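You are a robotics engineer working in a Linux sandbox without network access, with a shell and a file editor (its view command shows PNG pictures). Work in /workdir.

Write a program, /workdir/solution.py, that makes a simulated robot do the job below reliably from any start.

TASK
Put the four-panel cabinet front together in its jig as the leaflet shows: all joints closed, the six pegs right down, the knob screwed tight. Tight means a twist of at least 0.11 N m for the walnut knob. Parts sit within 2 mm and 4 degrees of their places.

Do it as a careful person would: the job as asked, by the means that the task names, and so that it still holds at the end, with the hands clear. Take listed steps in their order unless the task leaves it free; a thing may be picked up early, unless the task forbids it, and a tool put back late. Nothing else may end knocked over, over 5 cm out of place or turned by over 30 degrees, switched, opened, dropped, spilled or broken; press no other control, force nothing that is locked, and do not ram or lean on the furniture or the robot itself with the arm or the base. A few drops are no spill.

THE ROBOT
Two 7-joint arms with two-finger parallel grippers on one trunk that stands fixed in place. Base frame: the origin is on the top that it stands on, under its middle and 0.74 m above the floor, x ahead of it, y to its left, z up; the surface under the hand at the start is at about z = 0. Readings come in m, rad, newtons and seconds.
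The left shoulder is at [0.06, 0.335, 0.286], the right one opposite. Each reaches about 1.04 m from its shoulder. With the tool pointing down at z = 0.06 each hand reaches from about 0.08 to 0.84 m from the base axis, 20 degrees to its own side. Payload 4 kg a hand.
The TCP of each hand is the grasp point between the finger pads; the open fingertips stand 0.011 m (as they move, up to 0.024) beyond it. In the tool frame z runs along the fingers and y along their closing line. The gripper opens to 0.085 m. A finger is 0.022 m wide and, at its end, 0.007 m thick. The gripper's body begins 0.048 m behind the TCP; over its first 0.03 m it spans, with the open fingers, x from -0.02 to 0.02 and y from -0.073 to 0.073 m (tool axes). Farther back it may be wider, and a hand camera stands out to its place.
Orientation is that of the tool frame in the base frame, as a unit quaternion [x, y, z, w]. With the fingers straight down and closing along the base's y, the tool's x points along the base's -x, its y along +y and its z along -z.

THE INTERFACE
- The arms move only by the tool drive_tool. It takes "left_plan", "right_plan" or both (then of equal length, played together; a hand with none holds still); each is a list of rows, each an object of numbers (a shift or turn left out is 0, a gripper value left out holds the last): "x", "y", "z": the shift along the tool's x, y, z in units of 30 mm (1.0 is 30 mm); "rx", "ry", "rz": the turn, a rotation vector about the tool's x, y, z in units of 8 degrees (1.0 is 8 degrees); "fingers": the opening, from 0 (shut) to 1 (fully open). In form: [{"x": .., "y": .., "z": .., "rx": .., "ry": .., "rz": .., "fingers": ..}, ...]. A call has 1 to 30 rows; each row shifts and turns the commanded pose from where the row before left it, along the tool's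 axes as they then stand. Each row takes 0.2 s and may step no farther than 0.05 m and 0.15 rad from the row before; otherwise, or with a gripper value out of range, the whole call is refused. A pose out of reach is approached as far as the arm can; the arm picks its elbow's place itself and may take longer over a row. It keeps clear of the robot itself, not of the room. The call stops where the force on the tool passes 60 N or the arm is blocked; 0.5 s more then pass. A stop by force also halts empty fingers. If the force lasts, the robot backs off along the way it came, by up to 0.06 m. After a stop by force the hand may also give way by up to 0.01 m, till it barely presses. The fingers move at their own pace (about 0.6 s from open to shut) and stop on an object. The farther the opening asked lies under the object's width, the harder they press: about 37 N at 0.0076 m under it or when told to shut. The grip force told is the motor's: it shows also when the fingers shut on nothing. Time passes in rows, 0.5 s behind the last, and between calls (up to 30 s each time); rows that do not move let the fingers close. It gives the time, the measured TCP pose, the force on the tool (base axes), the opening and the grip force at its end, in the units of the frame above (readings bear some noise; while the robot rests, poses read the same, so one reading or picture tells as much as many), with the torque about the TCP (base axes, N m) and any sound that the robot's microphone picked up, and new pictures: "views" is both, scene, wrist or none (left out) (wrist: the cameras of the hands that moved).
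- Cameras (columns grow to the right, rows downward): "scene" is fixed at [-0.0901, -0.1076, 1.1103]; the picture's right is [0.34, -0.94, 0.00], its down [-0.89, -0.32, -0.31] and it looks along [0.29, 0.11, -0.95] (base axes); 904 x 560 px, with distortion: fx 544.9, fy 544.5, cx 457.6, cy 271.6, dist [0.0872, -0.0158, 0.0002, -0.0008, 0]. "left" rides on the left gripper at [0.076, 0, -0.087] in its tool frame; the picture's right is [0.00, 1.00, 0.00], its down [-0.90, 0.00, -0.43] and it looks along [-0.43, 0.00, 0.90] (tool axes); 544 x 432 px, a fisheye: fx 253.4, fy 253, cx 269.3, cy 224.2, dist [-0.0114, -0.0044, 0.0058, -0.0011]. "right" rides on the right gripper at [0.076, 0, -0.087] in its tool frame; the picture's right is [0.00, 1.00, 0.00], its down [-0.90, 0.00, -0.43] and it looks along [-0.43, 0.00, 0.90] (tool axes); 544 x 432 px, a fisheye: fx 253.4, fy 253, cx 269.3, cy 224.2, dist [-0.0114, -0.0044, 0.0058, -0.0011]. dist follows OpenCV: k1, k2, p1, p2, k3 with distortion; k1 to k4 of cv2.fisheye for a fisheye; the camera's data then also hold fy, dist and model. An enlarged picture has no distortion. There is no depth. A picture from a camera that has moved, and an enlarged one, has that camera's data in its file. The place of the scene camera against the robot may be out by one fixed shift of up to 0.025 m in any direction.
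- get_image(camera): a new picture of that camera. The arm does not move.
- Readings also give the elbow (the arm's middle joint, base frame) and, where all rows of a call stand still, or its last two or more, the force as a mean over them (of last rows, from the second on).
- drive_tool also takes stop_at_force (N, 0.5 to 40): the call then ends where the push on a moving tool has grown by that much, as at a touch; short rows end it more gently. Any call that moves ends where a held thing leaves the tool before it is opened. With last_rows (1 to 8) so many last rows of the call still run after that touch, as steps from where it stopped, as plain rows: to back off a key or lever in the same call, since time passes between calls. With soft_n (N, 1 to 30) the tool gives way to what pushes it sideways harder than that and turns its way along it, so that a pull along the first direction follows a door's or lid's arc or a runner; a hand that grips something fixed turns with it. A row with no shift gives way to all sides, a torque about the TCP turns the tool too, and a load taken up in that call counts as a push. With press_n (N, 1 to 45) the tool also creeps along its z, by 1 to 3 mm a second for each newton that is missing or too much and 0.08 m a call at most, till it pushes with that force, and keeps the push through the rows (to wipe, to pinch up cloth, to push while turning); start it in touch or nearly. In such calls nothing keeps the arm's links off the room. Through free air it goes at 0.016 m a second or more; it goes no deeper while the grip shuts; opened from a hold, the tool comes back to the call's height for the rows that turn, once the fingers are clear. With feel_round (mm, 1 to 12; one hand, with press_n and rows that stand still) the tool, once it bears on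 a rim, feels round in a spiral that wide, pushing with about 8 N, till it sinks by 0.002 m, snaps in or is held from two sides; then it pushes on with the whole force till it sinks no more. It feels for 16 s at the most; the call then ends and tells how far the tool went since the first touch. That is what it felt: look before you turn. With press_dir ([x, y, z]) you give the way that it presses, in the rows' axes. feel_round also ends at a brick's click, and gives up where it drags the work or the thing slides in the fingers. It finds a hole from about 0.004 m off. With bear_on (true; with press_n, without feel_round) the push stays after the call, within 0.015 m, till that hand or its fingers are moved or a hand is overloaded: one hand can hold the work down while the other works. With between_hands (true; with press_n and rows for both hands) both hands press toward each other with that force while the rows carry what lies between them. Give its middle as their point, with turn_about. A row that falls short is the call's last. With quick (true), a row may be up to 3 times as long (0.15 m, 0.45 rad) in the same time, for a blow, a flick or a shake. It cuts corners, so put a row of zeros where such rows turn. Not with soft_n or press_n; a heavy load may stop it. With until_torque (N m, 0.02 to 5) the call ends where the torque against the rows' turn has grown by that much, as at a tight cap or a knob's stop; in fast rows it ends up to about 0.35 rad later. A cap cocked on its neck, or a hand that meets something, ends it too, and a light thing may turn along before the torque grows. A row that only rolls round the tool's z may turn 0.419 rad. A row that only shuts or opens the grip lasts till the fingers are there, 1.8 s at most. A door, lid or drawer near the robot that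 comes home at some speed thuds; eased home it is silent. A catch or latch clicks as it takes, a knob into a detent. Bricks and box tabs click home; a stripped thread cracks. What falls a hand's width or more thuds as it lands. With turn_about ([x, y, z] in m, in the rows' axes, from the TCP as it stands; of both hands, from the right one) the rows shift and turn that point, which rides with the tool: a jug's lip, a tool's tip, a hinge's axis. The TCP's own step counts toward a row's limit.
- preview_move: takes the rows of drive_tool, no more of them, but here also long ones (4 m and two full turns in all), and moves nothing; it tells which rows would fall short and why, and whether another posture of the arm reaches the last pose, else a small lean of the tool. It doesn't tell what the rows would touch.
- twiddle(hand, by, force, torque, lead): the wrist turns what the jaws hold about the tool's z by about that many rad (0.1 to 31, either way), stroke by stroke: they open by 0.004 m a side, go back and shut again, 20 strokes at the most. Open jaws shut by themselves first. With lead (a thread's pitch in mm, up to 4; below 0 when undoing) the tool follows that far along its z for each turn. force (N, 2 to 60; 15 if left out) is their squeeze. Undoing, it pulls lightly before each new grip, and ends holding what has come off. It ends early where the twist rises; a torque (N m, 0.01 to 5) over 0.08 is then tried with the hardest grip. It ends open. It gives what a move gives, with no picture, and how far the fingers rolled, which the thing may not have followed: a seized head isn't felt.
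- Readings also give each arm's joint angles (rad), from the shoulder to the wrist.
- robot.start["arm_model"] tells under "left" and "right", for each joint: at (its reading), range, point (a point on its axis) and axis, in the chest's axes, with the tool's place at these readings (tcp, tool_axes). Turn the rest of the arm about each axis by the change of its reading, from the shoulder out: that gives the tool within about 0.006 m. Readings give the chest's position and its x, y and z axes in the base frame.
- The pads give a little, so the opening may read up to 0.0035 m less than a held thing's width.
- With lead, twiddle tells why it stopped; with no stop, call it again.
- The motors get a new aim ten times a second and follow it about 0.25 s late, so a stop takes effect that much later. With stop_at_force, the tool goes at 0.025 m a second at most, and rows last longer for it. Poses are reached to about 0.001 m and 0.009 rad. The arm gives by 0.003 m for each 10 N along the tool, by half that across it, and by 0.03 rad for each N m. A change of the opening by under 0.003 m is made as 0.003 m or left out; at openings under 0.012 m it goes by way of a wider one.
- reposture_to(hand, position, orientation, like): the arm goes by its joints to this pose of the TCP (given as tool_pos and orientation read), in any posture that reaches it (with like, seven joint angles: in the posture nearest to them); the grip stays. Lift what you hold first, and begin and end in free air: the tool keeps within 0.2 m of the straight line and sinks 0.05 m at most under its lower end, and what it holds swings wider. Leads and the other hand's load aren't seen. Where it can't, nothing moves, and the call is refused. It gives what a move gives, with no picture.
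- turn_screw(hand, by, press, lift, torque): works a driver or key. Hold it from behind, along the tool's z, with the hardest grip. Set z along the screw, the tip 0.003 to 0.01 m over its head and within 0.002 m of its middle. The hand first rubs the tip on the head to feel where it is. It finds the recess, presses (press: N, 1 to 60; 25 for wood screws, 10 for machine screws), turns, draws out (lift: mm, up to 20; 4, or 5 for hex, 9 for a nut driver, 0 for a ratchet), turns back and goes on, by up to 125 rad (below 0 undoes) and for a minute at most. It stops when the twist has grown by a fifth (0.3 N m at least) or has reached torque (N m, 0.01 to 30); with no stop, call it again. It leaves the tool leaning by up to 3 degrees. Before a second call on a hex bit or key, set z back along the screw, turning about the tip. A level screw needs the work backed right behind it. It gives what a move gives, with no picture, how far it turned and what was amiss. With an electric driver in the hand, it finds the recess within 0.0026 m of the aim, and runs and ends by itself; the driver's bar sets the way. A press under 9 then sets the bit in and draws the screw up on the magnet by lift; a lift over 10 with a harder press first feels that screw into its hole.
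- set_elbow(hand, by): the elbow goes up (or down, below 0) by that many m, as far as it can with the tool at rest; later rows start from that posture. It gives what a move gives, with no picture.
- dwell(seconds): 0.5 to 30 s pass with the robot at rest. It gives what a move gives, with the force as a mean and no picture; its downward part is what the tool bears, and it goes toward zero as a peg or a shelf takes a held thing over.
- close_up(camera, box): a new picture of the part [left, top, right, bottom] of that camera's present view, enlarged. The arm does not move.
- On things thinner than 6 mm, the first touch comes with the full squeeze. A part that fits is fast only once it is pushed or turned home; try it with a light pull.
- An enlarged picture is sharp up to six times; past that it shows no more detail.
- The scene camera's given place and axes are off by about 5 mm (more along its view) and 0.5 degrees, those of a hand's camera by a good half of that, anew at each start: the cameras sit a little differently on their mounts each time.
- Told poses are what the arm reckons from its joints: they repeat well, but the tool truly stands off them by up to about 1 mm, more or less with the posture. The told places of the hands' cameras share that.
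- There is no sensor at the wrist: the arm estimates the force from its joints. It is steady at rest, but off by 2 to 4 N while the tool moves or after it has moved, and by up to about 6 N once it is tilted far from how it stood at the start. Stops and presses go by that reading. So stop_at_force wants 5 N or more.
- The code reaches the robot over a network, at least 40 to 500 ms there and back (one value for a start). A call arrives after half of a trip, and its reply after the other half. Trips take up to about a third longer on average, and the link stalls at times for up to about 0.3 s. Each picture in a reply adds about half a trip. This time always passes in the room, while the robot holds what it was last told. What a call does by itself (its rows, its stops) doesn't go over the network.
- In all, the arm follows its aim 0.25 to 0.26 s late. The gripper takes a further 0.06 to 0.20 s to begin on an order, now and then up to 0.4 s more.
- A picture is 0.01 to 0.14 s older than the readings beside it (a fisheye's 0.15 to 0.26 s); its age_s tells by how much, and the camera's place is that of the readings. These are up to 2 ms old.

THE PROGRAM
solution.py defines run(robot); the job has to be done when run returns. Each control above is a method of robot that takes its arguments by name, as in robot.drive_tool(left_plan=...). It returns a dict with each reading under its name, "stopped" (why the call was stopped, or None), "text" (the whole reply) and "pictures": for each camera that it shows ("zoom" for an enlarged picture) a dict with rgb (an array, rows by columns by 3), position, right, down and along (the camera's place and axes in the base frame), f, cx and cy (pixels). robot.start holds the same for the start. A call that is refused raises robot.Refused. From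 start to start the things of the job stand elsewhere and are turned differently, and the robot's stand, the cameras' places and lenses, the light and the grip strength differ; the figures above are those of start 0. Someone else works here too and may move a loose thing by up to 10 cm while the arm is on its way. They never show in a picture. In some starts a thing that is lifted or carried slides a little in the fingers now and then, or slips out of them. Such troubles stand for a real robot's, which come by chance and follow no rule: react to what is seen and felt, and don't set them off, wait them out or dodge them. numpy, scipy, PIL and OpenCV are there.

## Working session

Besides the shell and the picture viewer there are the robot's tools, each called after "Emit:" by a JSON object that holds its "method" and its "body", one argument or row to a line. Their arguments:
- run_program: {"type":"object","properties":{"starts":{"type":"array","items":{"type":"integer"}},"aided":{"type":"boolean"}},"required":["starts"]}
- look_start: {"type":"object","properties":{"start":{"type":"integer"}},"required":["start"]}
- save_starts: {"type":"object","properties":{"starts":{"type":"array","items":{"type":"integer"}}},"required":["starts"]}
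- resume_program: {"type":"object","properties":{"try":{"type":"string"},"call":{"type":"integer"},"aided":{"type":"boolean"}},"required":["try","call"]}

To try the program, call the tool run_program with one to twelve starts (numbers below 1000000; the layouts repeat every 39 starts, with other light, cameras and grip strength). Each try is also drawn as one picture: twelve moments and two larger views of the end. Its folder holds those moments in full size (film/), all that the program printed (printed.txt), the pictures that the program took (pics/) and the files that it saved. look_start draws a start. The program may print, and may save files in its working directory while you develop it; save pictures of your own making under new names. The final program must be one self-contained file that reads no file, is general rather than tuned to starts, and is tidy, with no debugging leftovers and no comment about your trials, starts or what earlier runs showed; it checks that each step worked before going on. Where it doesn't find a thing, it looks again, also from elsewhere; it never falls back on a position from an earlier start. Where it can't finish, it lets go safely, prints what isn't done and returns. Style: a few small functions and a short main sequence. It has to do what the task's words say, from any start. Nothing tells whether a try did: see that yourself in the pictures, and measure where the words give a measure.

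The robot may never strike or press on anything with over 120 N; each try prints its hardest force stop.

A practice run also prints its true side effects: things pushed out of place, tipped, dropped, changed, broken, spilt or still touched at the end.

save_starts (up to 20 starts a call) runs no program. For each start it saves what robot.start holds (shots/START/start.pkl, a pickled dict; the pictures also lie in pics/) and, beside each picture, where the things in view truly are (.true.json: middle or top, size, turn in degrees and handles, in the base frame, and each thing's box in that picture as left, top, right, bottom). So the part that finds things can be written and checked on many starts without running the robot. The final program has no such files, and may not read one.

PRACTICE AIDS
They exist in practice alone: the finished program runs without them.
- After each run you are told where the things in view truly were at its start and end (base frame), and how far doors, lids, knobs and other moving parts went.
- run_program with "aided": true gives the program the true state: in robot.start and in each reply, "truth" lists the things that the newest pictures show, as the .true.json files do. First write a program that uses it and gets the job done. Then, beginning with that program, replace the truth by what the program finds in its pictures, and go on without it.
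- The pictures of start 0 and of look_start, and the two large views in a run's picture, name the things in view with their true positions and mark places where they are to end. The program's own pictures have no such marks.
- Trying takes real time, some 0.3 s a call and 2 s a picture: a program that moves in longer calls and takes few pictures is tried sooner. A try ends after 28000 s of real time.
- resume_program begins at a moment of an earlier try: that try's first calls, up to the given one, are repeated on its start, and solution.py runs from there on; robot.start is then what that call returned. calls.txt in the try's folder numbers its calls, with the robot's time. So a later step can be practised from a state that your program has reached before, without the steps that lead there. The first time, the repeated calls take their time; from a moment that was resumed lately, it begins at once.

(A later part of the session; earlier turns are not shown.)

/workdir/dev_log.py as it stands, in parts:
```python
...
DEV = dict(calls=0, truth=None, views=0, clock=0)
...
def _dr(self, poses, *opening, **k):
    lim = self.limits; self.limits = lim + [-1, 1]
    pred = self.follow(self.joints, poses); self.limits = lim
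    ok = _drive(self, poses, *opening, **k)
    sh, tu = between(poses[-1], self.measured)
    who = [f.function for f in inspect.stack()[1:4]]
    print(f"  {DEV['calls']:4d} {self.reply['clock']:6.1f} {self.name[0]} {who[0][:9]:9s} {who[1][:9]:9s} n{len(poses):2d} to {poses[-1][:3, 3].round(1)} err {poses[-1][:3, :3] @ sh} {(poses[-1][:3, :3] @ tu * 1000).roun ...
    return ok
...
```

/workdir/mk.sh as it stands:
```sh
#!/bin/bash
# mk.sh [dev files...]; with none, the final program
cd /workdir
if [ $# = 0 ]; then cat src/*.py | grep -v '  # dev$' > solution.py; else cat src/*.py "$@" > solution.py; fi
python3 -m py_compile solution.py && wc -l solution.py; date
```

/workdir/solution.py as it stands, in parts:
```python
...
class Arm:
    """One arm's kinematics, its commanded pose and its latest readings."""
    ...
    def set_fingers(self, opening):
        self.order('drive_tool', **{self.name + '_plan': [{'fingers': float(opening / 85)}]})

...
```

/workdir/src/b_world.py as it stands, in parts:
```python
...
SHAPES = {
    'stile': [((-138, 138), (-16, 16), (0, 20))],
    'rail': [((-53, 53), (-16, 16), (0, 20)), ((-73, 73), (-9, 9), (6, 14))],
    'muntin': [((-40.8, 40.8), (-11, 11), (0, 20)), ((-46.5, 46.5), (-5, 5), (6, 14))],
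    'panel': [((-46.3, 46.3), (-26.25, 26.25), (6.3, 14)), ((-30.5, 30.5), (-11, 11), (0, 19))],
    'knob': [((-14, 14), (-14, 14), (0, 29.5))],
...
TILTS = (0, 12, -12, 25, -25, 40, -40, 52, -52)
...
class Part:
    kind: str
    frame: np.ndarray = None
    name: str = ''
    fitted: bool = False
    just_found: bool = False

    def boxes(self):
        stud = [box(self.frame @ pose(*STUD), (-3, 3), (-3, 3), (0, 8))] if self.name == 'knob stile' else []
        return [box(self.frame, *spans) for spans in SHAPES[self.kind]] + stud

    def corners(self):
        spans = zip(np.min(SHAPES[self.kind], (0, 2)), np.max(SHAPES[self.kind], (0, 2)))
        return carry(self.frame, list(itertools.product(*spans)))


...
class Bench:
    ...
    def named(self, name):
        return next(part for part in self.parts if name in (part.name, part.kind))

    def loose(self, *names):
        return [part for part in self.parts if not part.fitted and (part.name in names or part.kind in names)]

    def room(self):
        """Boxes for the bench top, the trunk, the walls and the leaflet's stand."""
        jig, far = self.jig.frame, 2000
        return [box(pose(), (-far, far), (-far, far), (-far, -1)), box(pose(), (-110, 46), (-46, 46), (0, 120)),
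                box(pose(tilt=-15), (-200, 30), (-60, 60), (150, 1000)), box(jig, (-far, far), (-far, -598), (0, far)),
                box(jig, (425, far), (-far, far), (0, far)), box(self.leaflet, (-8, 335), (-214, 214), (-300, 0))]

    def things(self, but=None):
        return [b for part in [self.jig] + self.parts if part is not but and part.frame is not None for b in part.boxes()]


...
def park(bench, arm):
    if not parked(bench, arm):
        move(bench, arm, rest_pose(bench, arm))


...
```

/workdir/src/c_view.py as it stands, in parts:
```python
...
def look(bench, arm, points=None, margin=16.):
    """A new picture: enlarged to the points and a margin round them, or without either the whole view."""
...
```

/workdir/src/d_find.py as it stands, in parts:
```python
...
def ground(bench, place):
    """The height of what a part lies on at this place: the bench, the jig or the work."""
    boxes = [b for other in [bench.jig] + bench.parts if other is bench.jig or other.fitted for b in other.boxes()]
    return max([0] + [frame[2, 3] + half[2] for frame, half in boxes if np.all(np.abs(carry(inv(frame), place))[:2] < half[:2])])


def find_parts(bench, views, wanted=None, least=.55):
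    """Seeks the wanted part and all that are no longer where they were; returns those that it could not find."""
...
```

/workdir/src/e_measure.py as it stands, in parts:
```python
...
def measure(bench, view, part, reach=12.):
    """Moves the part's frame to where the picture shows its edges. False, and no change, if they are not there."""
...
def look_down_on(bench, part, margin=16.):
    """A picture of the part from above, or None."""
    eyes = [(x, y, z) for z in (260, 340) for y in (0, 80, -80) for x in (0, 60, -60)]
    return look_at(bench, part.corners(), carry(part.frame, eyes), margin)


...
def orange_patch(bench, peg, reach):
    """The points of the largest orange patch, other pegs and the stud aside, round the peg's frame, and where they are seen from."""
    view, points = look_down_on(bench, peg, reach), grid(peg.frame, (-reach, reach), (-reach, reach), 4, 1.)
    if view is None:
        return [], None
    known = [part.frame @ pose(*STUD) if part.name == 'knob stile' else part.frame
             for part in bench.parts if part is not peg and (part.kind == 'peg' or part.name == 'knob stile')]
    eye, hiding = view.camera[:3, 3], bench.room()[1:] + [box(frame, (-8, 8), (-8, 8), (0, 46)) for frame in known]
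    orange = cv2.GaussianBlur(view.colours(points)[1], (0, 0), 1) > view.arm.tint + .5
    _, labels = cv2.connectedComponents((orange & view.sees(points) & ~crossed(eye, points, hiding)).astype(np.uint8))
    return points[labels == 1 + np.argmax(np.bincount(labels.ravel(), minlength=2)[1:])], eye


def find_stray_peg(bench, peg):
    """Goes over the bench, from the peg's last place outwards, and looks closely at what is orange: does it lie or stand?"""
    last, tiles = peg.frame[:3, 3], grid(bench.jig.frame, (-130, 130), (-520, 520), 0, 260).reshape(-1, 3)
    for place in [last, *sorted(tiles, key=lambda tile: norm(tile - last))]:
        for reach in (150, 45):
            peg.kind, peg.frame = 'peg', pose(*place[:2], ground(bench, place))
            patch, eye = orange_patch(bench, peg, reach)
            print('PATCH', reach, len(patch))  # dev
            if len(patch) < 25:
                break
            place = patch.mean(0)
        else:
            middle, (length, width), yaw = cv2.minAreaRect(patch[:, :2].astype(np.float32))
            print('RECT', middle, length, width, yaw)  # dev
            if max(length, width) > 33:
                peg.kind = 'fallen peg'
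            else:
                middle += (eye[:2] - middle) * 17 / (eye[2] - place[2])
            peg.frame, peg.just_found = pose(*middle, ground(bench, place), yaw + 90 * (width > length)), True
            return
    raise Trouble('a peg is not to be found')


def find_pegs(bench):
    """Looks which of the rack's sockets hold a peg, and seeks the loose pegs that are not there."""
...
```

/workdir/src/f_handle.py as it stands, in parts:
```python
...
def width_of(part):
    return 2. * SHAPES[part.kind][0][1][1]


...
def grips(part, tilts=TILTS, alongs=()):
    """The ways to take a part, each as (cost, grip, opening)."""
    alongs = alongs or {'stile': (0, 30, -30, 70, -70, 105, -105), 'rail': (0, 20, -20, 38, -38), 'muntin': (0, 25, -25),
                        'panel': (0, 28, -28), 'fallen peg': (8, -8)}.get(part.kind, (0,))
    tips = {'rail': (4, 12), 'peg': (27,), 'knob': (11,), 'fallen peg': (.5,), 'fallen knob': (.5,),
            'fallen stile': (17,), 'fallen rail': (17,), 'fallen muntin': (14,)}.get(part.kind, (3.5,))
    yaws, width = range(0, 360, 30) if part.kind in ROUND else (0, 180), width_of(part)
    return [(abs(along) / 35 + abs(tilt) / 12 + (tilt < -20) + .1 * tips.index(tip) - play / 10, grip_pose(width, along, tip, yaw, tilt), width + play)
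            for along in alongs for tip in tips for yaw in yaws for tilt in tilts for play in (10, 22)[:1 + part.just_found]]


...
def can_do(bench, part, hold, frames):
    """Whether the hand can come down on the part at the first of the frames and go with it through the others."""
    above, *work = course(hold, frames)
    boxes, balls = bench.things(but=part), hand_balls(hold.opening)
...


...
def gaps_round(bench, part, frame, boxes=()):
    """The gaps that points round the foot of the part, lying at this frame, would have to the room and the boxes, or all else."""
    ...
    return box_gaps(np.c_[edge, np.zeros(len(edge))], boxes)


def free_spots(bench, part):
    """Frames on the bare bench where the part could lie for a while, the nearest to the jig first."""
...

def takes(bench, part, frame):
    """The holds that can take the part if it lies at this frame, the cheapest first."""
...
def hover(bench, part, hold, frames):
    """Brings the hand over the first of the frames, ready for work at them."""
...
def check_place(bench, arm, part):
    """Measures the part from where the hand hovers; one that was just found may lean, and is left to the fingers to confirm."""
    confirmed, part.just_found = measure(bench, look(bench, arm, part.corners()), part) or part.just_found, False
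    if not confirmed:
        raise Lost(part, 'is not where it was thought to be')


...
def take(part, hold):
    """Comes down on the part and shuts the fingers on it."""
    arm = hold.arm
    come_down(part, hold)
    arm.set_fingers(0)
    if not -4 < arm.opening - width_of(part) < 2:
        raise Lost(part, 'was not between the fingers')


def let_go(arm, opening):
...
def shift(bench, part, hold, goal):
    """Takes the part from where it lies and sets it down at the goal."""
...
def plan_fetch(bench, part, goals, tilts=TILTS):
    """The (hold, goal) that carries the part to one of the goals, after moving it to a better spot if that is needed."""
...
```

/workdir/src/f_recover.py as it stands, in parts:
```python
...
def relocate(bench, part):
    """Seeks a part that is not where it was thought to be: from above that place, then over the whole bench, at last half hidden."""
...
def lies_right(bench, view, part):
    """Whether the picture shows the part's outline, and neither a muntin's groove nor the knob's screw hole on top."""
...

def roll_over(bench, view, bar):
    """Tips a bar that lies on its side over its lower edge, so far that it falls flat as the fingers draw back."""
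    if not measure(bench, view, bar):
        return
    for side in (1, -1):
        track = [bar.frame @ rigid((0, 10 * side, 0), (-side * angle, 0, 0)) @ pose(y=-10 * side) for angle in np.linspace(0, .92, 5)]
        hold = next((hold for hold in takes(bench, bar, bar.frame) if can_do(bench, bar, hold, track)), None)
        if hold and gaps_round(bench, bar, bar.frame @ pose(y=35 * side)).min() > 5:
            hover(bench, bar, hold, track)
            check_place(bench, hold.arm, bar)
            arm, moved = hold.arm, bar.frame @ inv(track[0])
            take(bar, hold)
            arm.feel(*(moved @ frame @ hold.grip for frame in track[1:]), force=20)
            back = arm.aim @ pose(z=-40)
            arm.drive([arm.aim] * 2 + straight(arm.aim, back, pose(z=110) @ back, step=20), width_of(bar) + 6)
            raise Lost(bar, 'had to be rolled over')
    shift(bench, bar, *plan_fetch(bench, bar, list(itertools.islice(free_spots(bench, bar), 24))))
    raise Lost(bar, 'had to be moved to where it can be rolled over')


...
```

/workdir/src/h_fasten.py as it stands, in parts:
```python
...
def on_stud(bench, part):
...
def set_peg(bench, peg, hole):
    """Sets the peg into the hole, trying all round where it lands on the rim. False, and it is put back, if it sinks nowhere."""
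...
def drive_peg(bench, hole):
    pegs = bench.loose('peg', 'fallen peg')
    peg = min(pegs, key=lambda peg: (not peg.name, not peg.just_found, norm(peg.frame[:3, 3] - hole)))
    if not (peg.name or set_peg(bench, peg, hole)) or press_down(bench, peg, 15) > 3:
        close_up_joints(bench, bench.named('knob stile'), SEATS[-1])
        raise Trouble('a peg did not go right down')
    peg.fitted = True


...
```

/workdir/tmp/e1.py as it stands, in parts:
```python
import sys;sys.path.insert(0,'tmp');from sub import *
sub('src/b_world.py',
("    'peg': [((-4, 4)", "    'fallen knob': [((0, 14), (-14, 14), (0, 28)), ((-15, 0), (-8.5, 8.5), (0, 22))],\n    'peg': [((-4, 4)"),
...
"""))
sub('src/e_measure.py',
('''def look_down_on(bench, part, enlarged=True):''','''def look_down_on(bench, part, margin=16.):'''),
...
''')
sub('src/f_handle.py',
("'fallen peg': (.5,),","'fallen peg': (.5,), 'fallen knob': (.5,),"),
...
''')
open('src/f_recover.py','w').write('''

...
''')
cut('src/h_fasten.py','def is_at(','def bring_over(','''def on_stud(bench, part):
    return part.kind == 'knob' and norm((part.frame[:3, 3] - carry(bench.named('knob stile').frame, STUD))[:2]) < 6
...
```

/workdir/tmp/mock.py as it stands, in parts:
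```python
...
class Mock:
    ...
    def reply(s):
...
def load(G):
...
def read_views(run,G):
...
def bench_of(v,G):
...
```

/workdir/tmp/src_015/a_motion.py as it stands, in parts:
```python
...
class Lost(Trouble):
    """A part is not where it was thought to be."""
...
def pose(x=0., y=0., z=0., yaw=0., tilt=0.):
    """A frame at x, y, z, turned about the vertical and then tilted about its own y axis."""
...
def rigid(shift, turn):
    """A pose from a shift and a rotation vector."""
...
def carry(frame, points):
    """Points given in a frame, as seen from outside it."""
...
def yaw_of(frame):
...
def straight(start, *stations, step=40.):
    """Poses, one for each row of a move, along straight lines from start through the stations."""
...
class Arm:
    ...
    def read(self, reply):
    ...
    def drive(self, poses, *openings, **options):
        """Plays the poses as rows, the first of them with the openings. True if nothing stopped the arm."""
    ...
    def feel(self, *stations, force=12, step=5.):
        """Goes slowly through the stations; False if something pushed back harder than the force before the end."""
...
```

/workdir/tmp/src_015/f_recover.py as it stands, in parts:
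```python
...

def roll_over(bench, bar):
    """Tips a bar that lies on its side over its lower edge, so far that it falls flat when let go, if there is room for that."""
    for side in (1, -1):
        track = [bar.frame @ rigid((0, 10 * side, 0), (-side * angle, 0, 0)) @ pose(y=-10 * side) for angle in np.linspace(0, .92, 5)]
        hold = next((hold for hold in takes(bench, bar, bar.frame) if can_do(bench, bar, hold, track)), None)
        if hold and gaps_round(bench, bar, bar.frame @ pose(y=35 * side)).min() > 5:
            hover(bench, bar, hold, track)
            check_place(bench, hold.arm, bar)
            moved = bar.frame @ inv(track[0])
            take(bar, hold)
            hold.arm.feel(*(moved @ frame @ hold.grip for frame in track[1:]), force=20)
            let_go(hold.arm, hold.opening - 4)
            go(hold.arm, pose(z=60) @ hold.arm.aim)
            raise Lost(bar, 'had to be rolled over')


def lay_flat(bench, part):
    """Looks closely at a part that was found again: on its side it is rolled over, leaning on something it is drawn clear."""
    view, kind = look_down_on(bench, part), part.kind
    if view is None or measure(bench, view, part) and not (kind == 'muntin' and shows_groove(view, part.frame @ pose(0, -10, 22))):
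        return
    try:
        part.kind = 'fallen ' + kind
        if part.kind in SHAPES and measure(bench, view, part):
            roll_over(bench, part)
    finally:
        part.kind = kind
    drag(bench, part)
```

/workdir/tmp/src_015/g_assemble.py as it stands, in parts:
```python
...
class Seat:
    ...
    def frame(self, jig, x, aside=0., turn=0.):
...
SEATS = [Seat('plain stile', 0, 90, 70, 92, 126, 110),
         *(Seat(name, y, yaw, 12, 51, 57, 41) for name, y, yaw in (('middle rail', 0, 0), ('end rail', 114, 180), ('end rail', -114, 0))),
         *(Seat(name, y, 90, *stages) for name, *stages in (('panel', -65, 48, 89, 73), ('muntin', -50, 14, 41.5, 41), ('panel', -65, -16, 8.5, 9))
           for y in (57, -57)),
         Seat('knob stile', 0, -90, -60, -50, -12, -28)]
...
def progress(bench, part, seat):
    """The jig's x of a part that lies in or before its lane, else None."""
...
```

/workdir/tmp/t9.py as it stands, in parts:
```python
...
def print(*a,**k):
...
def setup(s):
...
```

```bash
cd /workdir; cat > tmp/e2.py <<'E'
import sys;sys.path.insert(0,'tmp');from sub import *
sub('src/b_world.py',("    just_found: bool = False\n","    doubts: int = 0  # how often it was missed since it was last in the fingers\n"))
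sub('src/e_measure.py',("peg.frame, peg.just_found = pose(*middle, ground(bench, place), yaw + 90 * (width > length)), True","peg.frame, peg.doubts = pose(*middle, ground(bench, place), yaw + 90 * (width > length)), 2"),
("(0, 0), 1) > view.arm.tint + .5","(0, 0), 1.5) > view.arm.tint + .5"))
sub('src/f_handle.py',("(10, 22)[:1 + part.just_found]","(10, 22)[:max(part.doubts, 1)]"),
('''    """Measures the part from where the hand hovers; one that was just found may lean, and is left to the fingers to confirm."""
    confirmed, part.just_found = measure(bench, look(bench, arm, part.corners()), part) or part.just_found, False
    if not confirmed:
''','''    """Measures the part from where the hand hovers; one that was missed twice may lean, and is left to the fingers to confirm."""
    if not measure(bench, look(bench, arm, part.corners()), part) and part.doubts < 2:
'''),
("""        raise Lost(part, 'was not between the fingers')
""","""        raise Lost(part, 'was not between the fingers')
    part.doubts = 0
"""))
sub('src/h_fasten.py',("not peg.just_found","not peg.doubts"))
cut('src/f_recover.py','def roll_over(',None,'''def roll_over(bench, bar):
    """Tips a bar that lies on its side over its lower edge, so far that it falls flat as the fingers draw back, if there is room."""
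    for side in (1, -1):
        track = [bar.frame @ rigid((0, 10 * side, 0), (-side * angle, 0, 0)) @ pose(y=-10 * side) for angle in np.linspace(0, .92, 5)]
        hold = next((hold for hold in takes(bench, bar, bar.frame) if can_do(bench, bar, hold, track)), None)
        if hold and gaps_round(bench, bar, bar.frame @ pose(y=35 * side)).min() > 5:
            hover(bench, bar, hold, track)
            check_place(bench, hold.arm, bar)
            arm, moved = hold.arm, bar.frame @ inv(track[0])
            take(bar, hold)
            arm.feel(*(moved @ frame @ hold.grip for frame in track[1:]), force=20)
            back = arm.aim @ pose(z=-40)
            arm.drive([arm.aim] * 2 + straight(arm.aim, back, pose(z=110) @ back, step=20), width_of(bar) + 6)
            raise Lost(bar, 'had to be rolled over')


def lay_aside(bench, part, turn=0):
    """Takes the part to a free spot, and on the way turns it head up by so many degrees."""
    goals = [spot @ pose(0, 0, 15, 0, -turn) @ pose(z=-15) for spot in itertools.islice(free_spots(bench, part), 32)]
    shift(bench, part, *plan_fetch(bench, part, goals, (45, -45) if turn else TILTS))
    raise Lost(part, 'had to be laid aside')


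def set_right(bench, view, part):
    """Frees a part that leans on something, or turns one over that lies on its side or on its head."""
    kind, part.doubts = part.kind, 2
    try:
        part.kind = 'fallen ' + kind
        if kind == 'knob':
            find_parts(bench, [look(bench, view.arm)], part)
            lay_aside(bench, part, 90)
        if part.kind in SHAPES and measure(bench, view, part):
            roll_over(bench, part)
            lay_aside(bench, part)
    finally:
        part.kind = kind
    find_parts(bench, [look(bench, view.arm)], part)
    lay_aside(bench, part)


def recover(bench, part):
    """Finds a lost part again and, unless it lies right or is on its way home, sets it right."""
    if 'peg' in part.kind:
        return find_pegs(bench)
    part.doubts += 1
    relocate(bench, part)
    view = look_down_on(bench, part)
    if view and not (lies_right(bench, view, part) and part.doubts < 2 or on_stud(bench, part)
                     or any((progress(bench, part, seat) or -99) > seat.entry + 15 for seat in SEATS if part.kind in seat.name)):
        set_right(bench, view, part)
''')
E
python3 tmp/e2.py; for d in runs/01[234]_start*; do grep -B2 'left the' $d/printed.txt | grep -E 'left the|^ +[0-9]+ ' | tail -n 30 | grep -B1 'left the' | grep -v '^--' | sed -E 's/ +/ /g' | cut -c1-200; done | head -60
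```

```text
 87 183.0 l take bring n 1 to [457.6 437.7 27.2] err [-0.6 -0.28 -1.2 ] [-4. -6. 7.] dq 0.01 w 32.0 F [0.3 1.2 0.5] 
 88 184.6 l go bring n 5 to [457.6 437.7 127.2] err [-2.3 0.42 -1.1 ] [-4. -8. 7.] dq 0.01 w 0.0 F [-0.2 0.9 0.8] stopped in row 5 (left hand): the held thing left the tool; 
 177 362.5 r take bring n 1 to [ 326.6 -392.3 24. ] err [-0.32 0.22 0.53] [ 0. -3. 1.] dq 0.00 w 52.5 F [ 1.3 -0.9 2.9] 
 178 364.1 r go bring n 5 to [ 326.6 -392.3 124. ] err [ -0.22 -0.68 -17.77] [ 0. -3. 1.] dq 0.07 w 0.0 F [0.6 0.5 1.1] stopped in row 5 (right hand): the held thing left the tool;
 266 541.5 r go bring n 5 to [ 201.1 -201.1 119.8] err [0.96 1.7 2.03] [-1. 4. -5.] dq 0.03 w 52.5 F [-1.9 0. 0.6] 
 267 543.2 r move travel n34 to [246.5 19.7 131.8] err [-119.91 -186.72 -15.57] [ 4. 37. 2339.] dq 1.23 w 5.8 F [-0.6 1.1 1.4] stopped in row 6 (right hand): the held thing left the tool;
 380 808.1 r go bring n 5 to [ 436.3 -511.4 158.9] err [-1.48 -0.04 -0.55] [-1. 10. -1.] dq 0.01 w 8.1 F [-0.2 -0.2 0.7] 
 381 811.6 r move travel n17 to [417.7 -84.2 164.9] err [ 26.05 -54.45 -5.05] [-12. 15. -96.] dq 0.10 w 0.0 F [ 0.9 -0.8 0.3] stopped in row 15 (right hand): the held thing left the tool
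 284 652.6 r go set_aside n 3 to [ 178.2 -267.6 150. ] err [-1.56 8.54 5.6 ] [ 1. -5. -15.] dq 0.03 w 52.9 F [-0.1 3.4 -1.6] 
 285 655.3 r move travel n14 to [225.2 2.7 96.3] err [-104.99 -198.12 65.87] [-90. 161. 949.] dq 0.39 w 0.0 F [ 0.2 2.4 -1.4] stopped in row 6 (right hand): the held thing left the tool;
 286 657.8 r let_go clear_han n 4 to [ 158. -142. 222.7] err [-0.01 0.16 0.28] [0. 0. 0.] dq 0.01 w 85.1 F [-0.1 2.7 -2.2] 
the right arm was stopped on its way: stopped in row 6 (right hand): the held thing left the tool; the commanded pose is now the measured one; trying again
 178 436.6 r take bring n 1 to [ 334.5 -372.7 24. ] err [ 0.62 0.25 -1.07] [ 7. -10. -1.] dq 0.02 w 52.4 F [-0.5 1.4 0.3] 
 179 438.5 r go bring n 5 to [ 334.5 -372.7 124. ] err [-0.98 0.15 0.03] [ -0. -11. -4.] dq 0.08 w 28.0 F [-1.1 -0.3 1.4] stopped in row 5 (right hand): the held thing left the tool;
 141 297.0 r go bring n 5 to [ 332.9 -455. 124. ] err [ 0.43 0.01 -0.07] [-1. -1. 2.] dq 0.01 w 52.3 F [ 0.6 1.2 -0.3] 
 142 299.2 r move travel n36 to [246.5 -40.7 136. ] err [ 121.15 -323.33 -11.17] [ -7. -4. -2400.] dq 0.91 w 30.0 F [ 0. 0.9 -1.1] stopped in row 9 (right hand): the held thing left the tool;
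 259 534.0 r fingers 0.0 err [0.56 0.3 0.99] w 52.6 F [-2.4 2.3 0.8] 
 260 535.4 r go bring n 5 to [ 221.9 -515. 124.2] err [ 1.07 3.74 -17.19] [ 2. -2. 2.] dq 0.07 w 30.4 F [-2.2 1.4 -0.6] stopped in row 5 (right hand): the held thing left the tool;
 269 549.9 r go bring n 5 to [ 225.9 -517. 124.2] err [ 0.11 -0.09 0.41] [-1. 1. 1.] dq 0.00 w 52.6 F [-0.6 1.1 -1.6] 
 270 551.7 r move travel n26 to [246.5 7. 136.2] err [ 60.45 -460.67 -9.69] [ 21. -14. -2595.] dq 1.29 w 8.2 F [-0.7 0.4 -0.4] stopped in row 6 (right hand): the held thing left the tool;
 303 614.7 r fingers 0.0 err [-0.3 0.33 0.35] w 52.3 F [-2. 2.7 -1.3] 
 304 616.5 r go bring n 5 to [ 230.3 -397. 108.9] err [-0.62 -0.16 0.96] [ 2. 1. -2.] dq 0.02 w 26.5 F [-2.2 1.8 -1.7] stopped in row 5 (right hand): the held thing left the tool;
 351 705.9 r feel slide_in n 8 to [ 295. -126.6 36. ] err [-3.58 0.5 -0.47] [ 3. 14. -8.] dq 0.02 w 58.5 F [-6.8 4.6 2.1] 
 352 707.5 r let_go slide_in n 4 to [ 295. -126.6 136. ] err [ -4.28 0.1 -100.37] [ 3. 17. -14.] dq 0.34 w 62.4 F [ 0. 0.3 -0.4] stopped in row 1 (right hand): the held thing left the tool;
 87 175.2 l fingers 0.0 err [ 0.7 -0.39 -0. ] w 31.6 F [1.4 0.6 1.8] 
 88 176.6 l go bring n 5 to [634.2 344.2 127.2] err [ 1.7 -0.59 -9.8 ] [ 1. -2. -1.] dq 0.02 w 0.0 F [-2.3 -0.9 1.5] stopped in row 5 (left hand): the held thing left the tool; 
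 118 227.9 l fingers 0.0 err [ 0.41 0.15 -0. ] w 32.1 F [ 0.8 -0.8 1.5] 
 119 229.3 l go bring n 5 to [374.7 487.2 135.2] err [ -0.19 -0.45 -30.9 ] [-2. 1. 7.] dq 0.09 w 0.0 F [ 0. -0.3 1.4] stopped in row 4 (left hand): the held thing left the tool; 
 131 255.0 l move travel n22 to [322.2 111.9 147.2] err [-0.71 0.46 0.6 ] [-4. 2. -2.] dq 0.01 w 32.1 F [ 0.1 1.5 -0.3] 
 132 256.3 l go set_down n 4 to [322.2 111.9 69.2] err [ 0.19 0.26 10.4 ] [-4. 2. -4.] dq 0.04 w 0.0 F [-0.2 1.6 1.1] stopped in row 4 (left hand): the held thing left the tool; 
 305 604.6 r go bring n 5 to [ 209.9 -295. 96.3] err [0.3 0.81 0.57] [ 6. -2. -1.] dq 0.01 w 52.4 F [ 1.5 1.1 -1.1] 
 307 613.0 r move travel n68 to [245.4 20.2 108.3] err [ -36.6 -350.13 70.67] [-140. 2187. 1145.] dq 1.95 w 0.0 F [ 2.5 1.3 -1.1] stopped in row 6 (right hand): the held thing left the tool;
 178 405.5 r fingers 0.0 err [0.6 0.05 0.43] w 52.4 F [ 2.4 -0.2 1.7] 
 179 407.3 r go bring n 5 to [ 388.5 -235.9 124. ] err [-0.9 -0.25 1.33] [ 0. -3. -3.] dq 0.01 w 7.6 F [0.8 0.4 1.1] stopped in row 5 (right hand): the held thing left the tool;
 188 425.3 r go bring n 5 to [ 402. -226.9 124. ] err [-0.56 -0.42 1.03] [ 3. -3. -3.] dq 0.02 w 52.4 F [ 1.9 0.9 -0.4] 
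 189 427.1 r move travel n 6 to [245.7 -54.2 136. ] err [ 25.88 -15.95 -1.07] [-6. -6. 28.] dq 0.10 w 26.4 F [ 1.7 0.2 -0.6] stopped in row 6 (right hand): the held thing left the tool;
 237 475.6 l go bring n 5 to [ 138.3 -101.4 127.3] err [-0.71 0.5 1.08] [-2. -2. 1.] dq 0.01 w 22.0 F [-1. -1.9 -0.5] 
 238 478.0 l move travel n 9 to [260.8 -55. 139.3] err [ 0.49 0.1 -1.02] [ 4. 7. -4.] dq 0.02 w 0.0 F [-1.5 -2.1 -0.8] stopped in row 9 (left hand): the held thing left the tool; 
 226 434.0 r go bring n 5 to [ 225.3 -441.3 122.8] err [-0.12 0.32 0.59] [-0. 1. -2.] dq 0.01 w 21.9 F [-2.8 -3.4 0.9] 
 227 436.2 r move travel n12 to [261.2 -38.2 134.8] err [ 59.51 -110.29 -4.41] [ -9. 3. -337.] dq 0.31 w 0.0 F [-1.3 -1.9 -0.4] stopped in row 9 (right hand): the held thing left the tool;
 121 281.5 l go bring n 5 to [237.5 447.8 130.7] err [ 1.19 -0.16 0.36] [-0. -1. -4.] dq 0.00 w 32.0 F [ 0.7 -0.6 -1.6] 
 122 282.9 l move travel n20 to [ 364.1 -106.9 142.7] err [-23.72 489.29 -12.84] [ 55. -43. -104.] dq 0.87 w 0.0 F [ 0.2 -0.5 -1.2] stopped in row 4 (left hand): the held thing left the tool; 
```

```bash
cd /workdir; mv dev_x.py tmp/dev_x_015.py; cat > dev_x.py <<'E'

# ---- drops on purpose in the course of the job
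RNG = np.random.default_rng(int(time.time() * 7) % 100000)
ODDS = {'peg': .2, 'knob': .9, 'stile': .08, 'rail': .1, 'muntin': .2, 'panel': .1}
_bring, _drive2 = bring, Arm.drive
def bring(bench, part, hold, goal):
    DEV['drop'] = RNG.random() < ODDS.get(part.kind, 0)
    if DEV['drop']: ODDS[part.kind] /= 4
    DEV['kind'] = part.kind
    try: _bring(bench, part, hold, goal)
    finally: DEV['drop'] = False
def _dr2(self, poses, *opening, **k):
    if DEV.get('drop') and self.load and inspect.stack()[1].function == 'move' and len(poses) > 2:
        DEV['drop'] = False
        n = RNG.integers(min(len(poses) - 2, 14))
        _drive2(self, poses[:n + 2], *[0] * n, self.opening + 10)
        self.set_fingers(85)
        print('DROPPED ON PURPOSE', DEV['kind'], self.measured[:3, 3])
        self.reply['stopped'] = 'left the tool'
        return False
    return _drive2(self, poses, *opening, **k)
Arm.drive = _dr2
E
sed -i 's/who = \[f.function for f in inspect.stack()\[1:4\]\]/who = [f.function for f in inspect.stack()[1:5] if f.function != "_dr2"]/' dev_log.py
python3 tmp/t9.py 1 7 13 22 30; ./mk.sh dev_log.py dev_x.py; python3 -m pyflakes solution.py 2>/dev/null | head
```

```text
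1 [313.   0.] clock 900 calls 337 rep 1 5 detours [] cpu 7.8
7 [313.   0.] clock 899 calls 336 rep 4 35 detours [] cpu 7.3
13 [313.   0.] clock 937 calls 342 rep 5 43 detours [] cpu 7.7
22 [ 313. -200.] clock 988 calls 348 rep 7 61 detours [] cpu 9.1
  nudged to [ 232. -370.]
30 [313.   0.] clock 932 calls 343 rep 4 38 detours ['panel'] cpu 10.5
1679 solution.py
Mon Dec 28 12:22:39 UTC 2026
```

```bash
cd /workdir; cat > tmp/t28.py <<'E'
import sys;sys.path.insert(0,'tmp');from mock import *
load(globals())
for r,n,k in [('014_start69',81,None),('015_start40',39,1),('015_start56',66,1),('015_start59',39,1)]:
    v=read_views(r,globals())[n];b=bench_of(v,globals())
    look_down_on=lambda *a:v
    peg=next(p for p in b.parts if p.kind=='fallen peg') if k else min(b.loose('peg'),key=lambda p:norm(p.frame[:2,3]-(287,114)))
    try: find_stray_peg(b,peg);print(peg.kind,peg.frame[:3,3],yaw_of(peg.frame))
    except Trouble as e: print(e)
    print([(t['centre'],t['yaw'],t['tilt']) for t in things(v) if 'peg' in t['name']])
E
python3 tmp/t28.py 2>&1 | grep -v '^PATCH 150 0'
cat > tmp/t29.py <<'E'
import sys;sys.argv=sys.argv[:1];__name__='x'
exec(open('tmp/t9.py').read())
import types
relocate=lambda *a:None;find_parts=lambda *a:[];lies_right=lambda *a:False
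look=lambda b,a,*x:types.SimpleNamespace(arm=a)
for s in (1,7,22):
  robot,bench=setup(s);park(bench,bench.arms[0]);park(bench,bench.arms[1])
  for kind in('knob','rail','muntin','panel'):
    t=time.time()
    try: recover(bench,bench.named(kind))
    except Trouble as e: print(s,kind,e,bench.named(kind).frame[:3,3],round(time.time()-t,1))
  peg=bench.loose('peg')[0];peg.kind='fallen peg';peg.frame=next(free_spots(bench,peg));peg.doubts=2;t=time.time()
  try: print(set_peg(bench,peg,carry(bench.jig.frame,(105,0,32))),time.time()-t)
  except Trouble as e: print(e)
E
python3 tmp/t29.py
```

```text
PATCH 150 176
PATCH 45 178
RECT (299.8811950683594, 109.80404663085938) 7.56976318359375 27.989431381225586 52.594642639160156
peg [299.24 109.93  32.  ] 142.59464263916016
[([0.416, -0.112, 0.035], -99.0, 0), ([0.417, 0.002, 0.035], -97.0, 0), ([0.417, 0.116, 0.035], -63.0, 0), ([0.298, 0.109, 0.045], -26.0, 38), ([0.432, -0.391, 0.029], -113.0, 5)]
PATCH 150 4
PATCH 150 5
a peg is not to be found
[([0.152, 0.084, 0.021], -174.0, 0), ([0.422, -0.239, 0.029], -89.0, 0), ([0.422, -0.274, 0.029], -89.0, 0), ([0.423, -0.309, 0.029], -89.0, 0), ([0.423, -0.344, 0.029], -89.0, 0)]
PATCH 150 10
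a peg is not to be found
[([0.158, 0.105, 0.021], 178.0, 0), ([0.473, -0.126, 0.029], -88.0, 0), ([0.474, -0.161, 0.029], -88.0, 0), ([0.475, -0.196, 0.029], -88.0, 0), ([0.476, -0.231, 0.029], -88.0, 0)]
PATCH 150 13
PATCH 150 14
PATCH 150 40
PATCH 45 0
a peg is not to be found
[([0.15, -0.014, 0.021], -169.0, 0), ([0.426, -0.396, 0.029], -72.0, 0), ([0.437, -0.429, 0.029], -72.0, 0), ([0.447, -0.462, 0.029], -72.0, 0), ([0.458, -0.496, 0.029], -72.0, 0)]
1 knob the fallen knob had to be laid aside [153. -55.  15.] 1.3
1 rail the end rail had to be rolled over [318. 312.   0.] 0.3
1 muntin the fallen muntin had to be rolled over [ 483. -487.    0.] 0.2
1 panel the panel had to be laid aside [113.  80.   0.] 1.7
True 0.12406468391418457
7 knob the fallen knob had to be laid aside [ 142.39 -130.61   15.  ] 1.5
7 rail the end rail had to be rolled over [178. 466.   0.] 0.2
7 muntin the fallen muntin had to be rolled over [120. -34.   0.] 0.3
7 panel the panel had to be laid aside [113.  80.   0.] 1.4
True 0.10910153388977051
22 knob the fallen knob had to be laid aside [ 142.39 -250.61   15.  ] 1.7
22 rail the end rail had to be laid aside [313.  40.   0.] 2.6
22 muntin the fallen muntin had to be laid aside [233.  40.   0.] 2.0
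22 panel the panel had to be laid aside [ 353. -440.    0.] 2.1
True 0.16220760345458984
```

```bash
cd /workdir; cat > tmp/e3.py <<'E'
import sys;sys.path.insert(0,'tmp');from sub import *
sub('src/e_measure.py',("for reach in (150, 45):","for reach, area in (150, 10), (45, 28):"),("len(patch) < 25","len(patch) < area"),("(0, 0), 1.5) > view.arm.tint + .5","(0, 0), 1.2) > view.arm.tint + .48"))
E
python3 tmp/e3.py; ./mk.sh dev_log.py dev_x.py
```

```text
1679 solution.py
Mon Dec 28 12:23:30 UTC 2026
```

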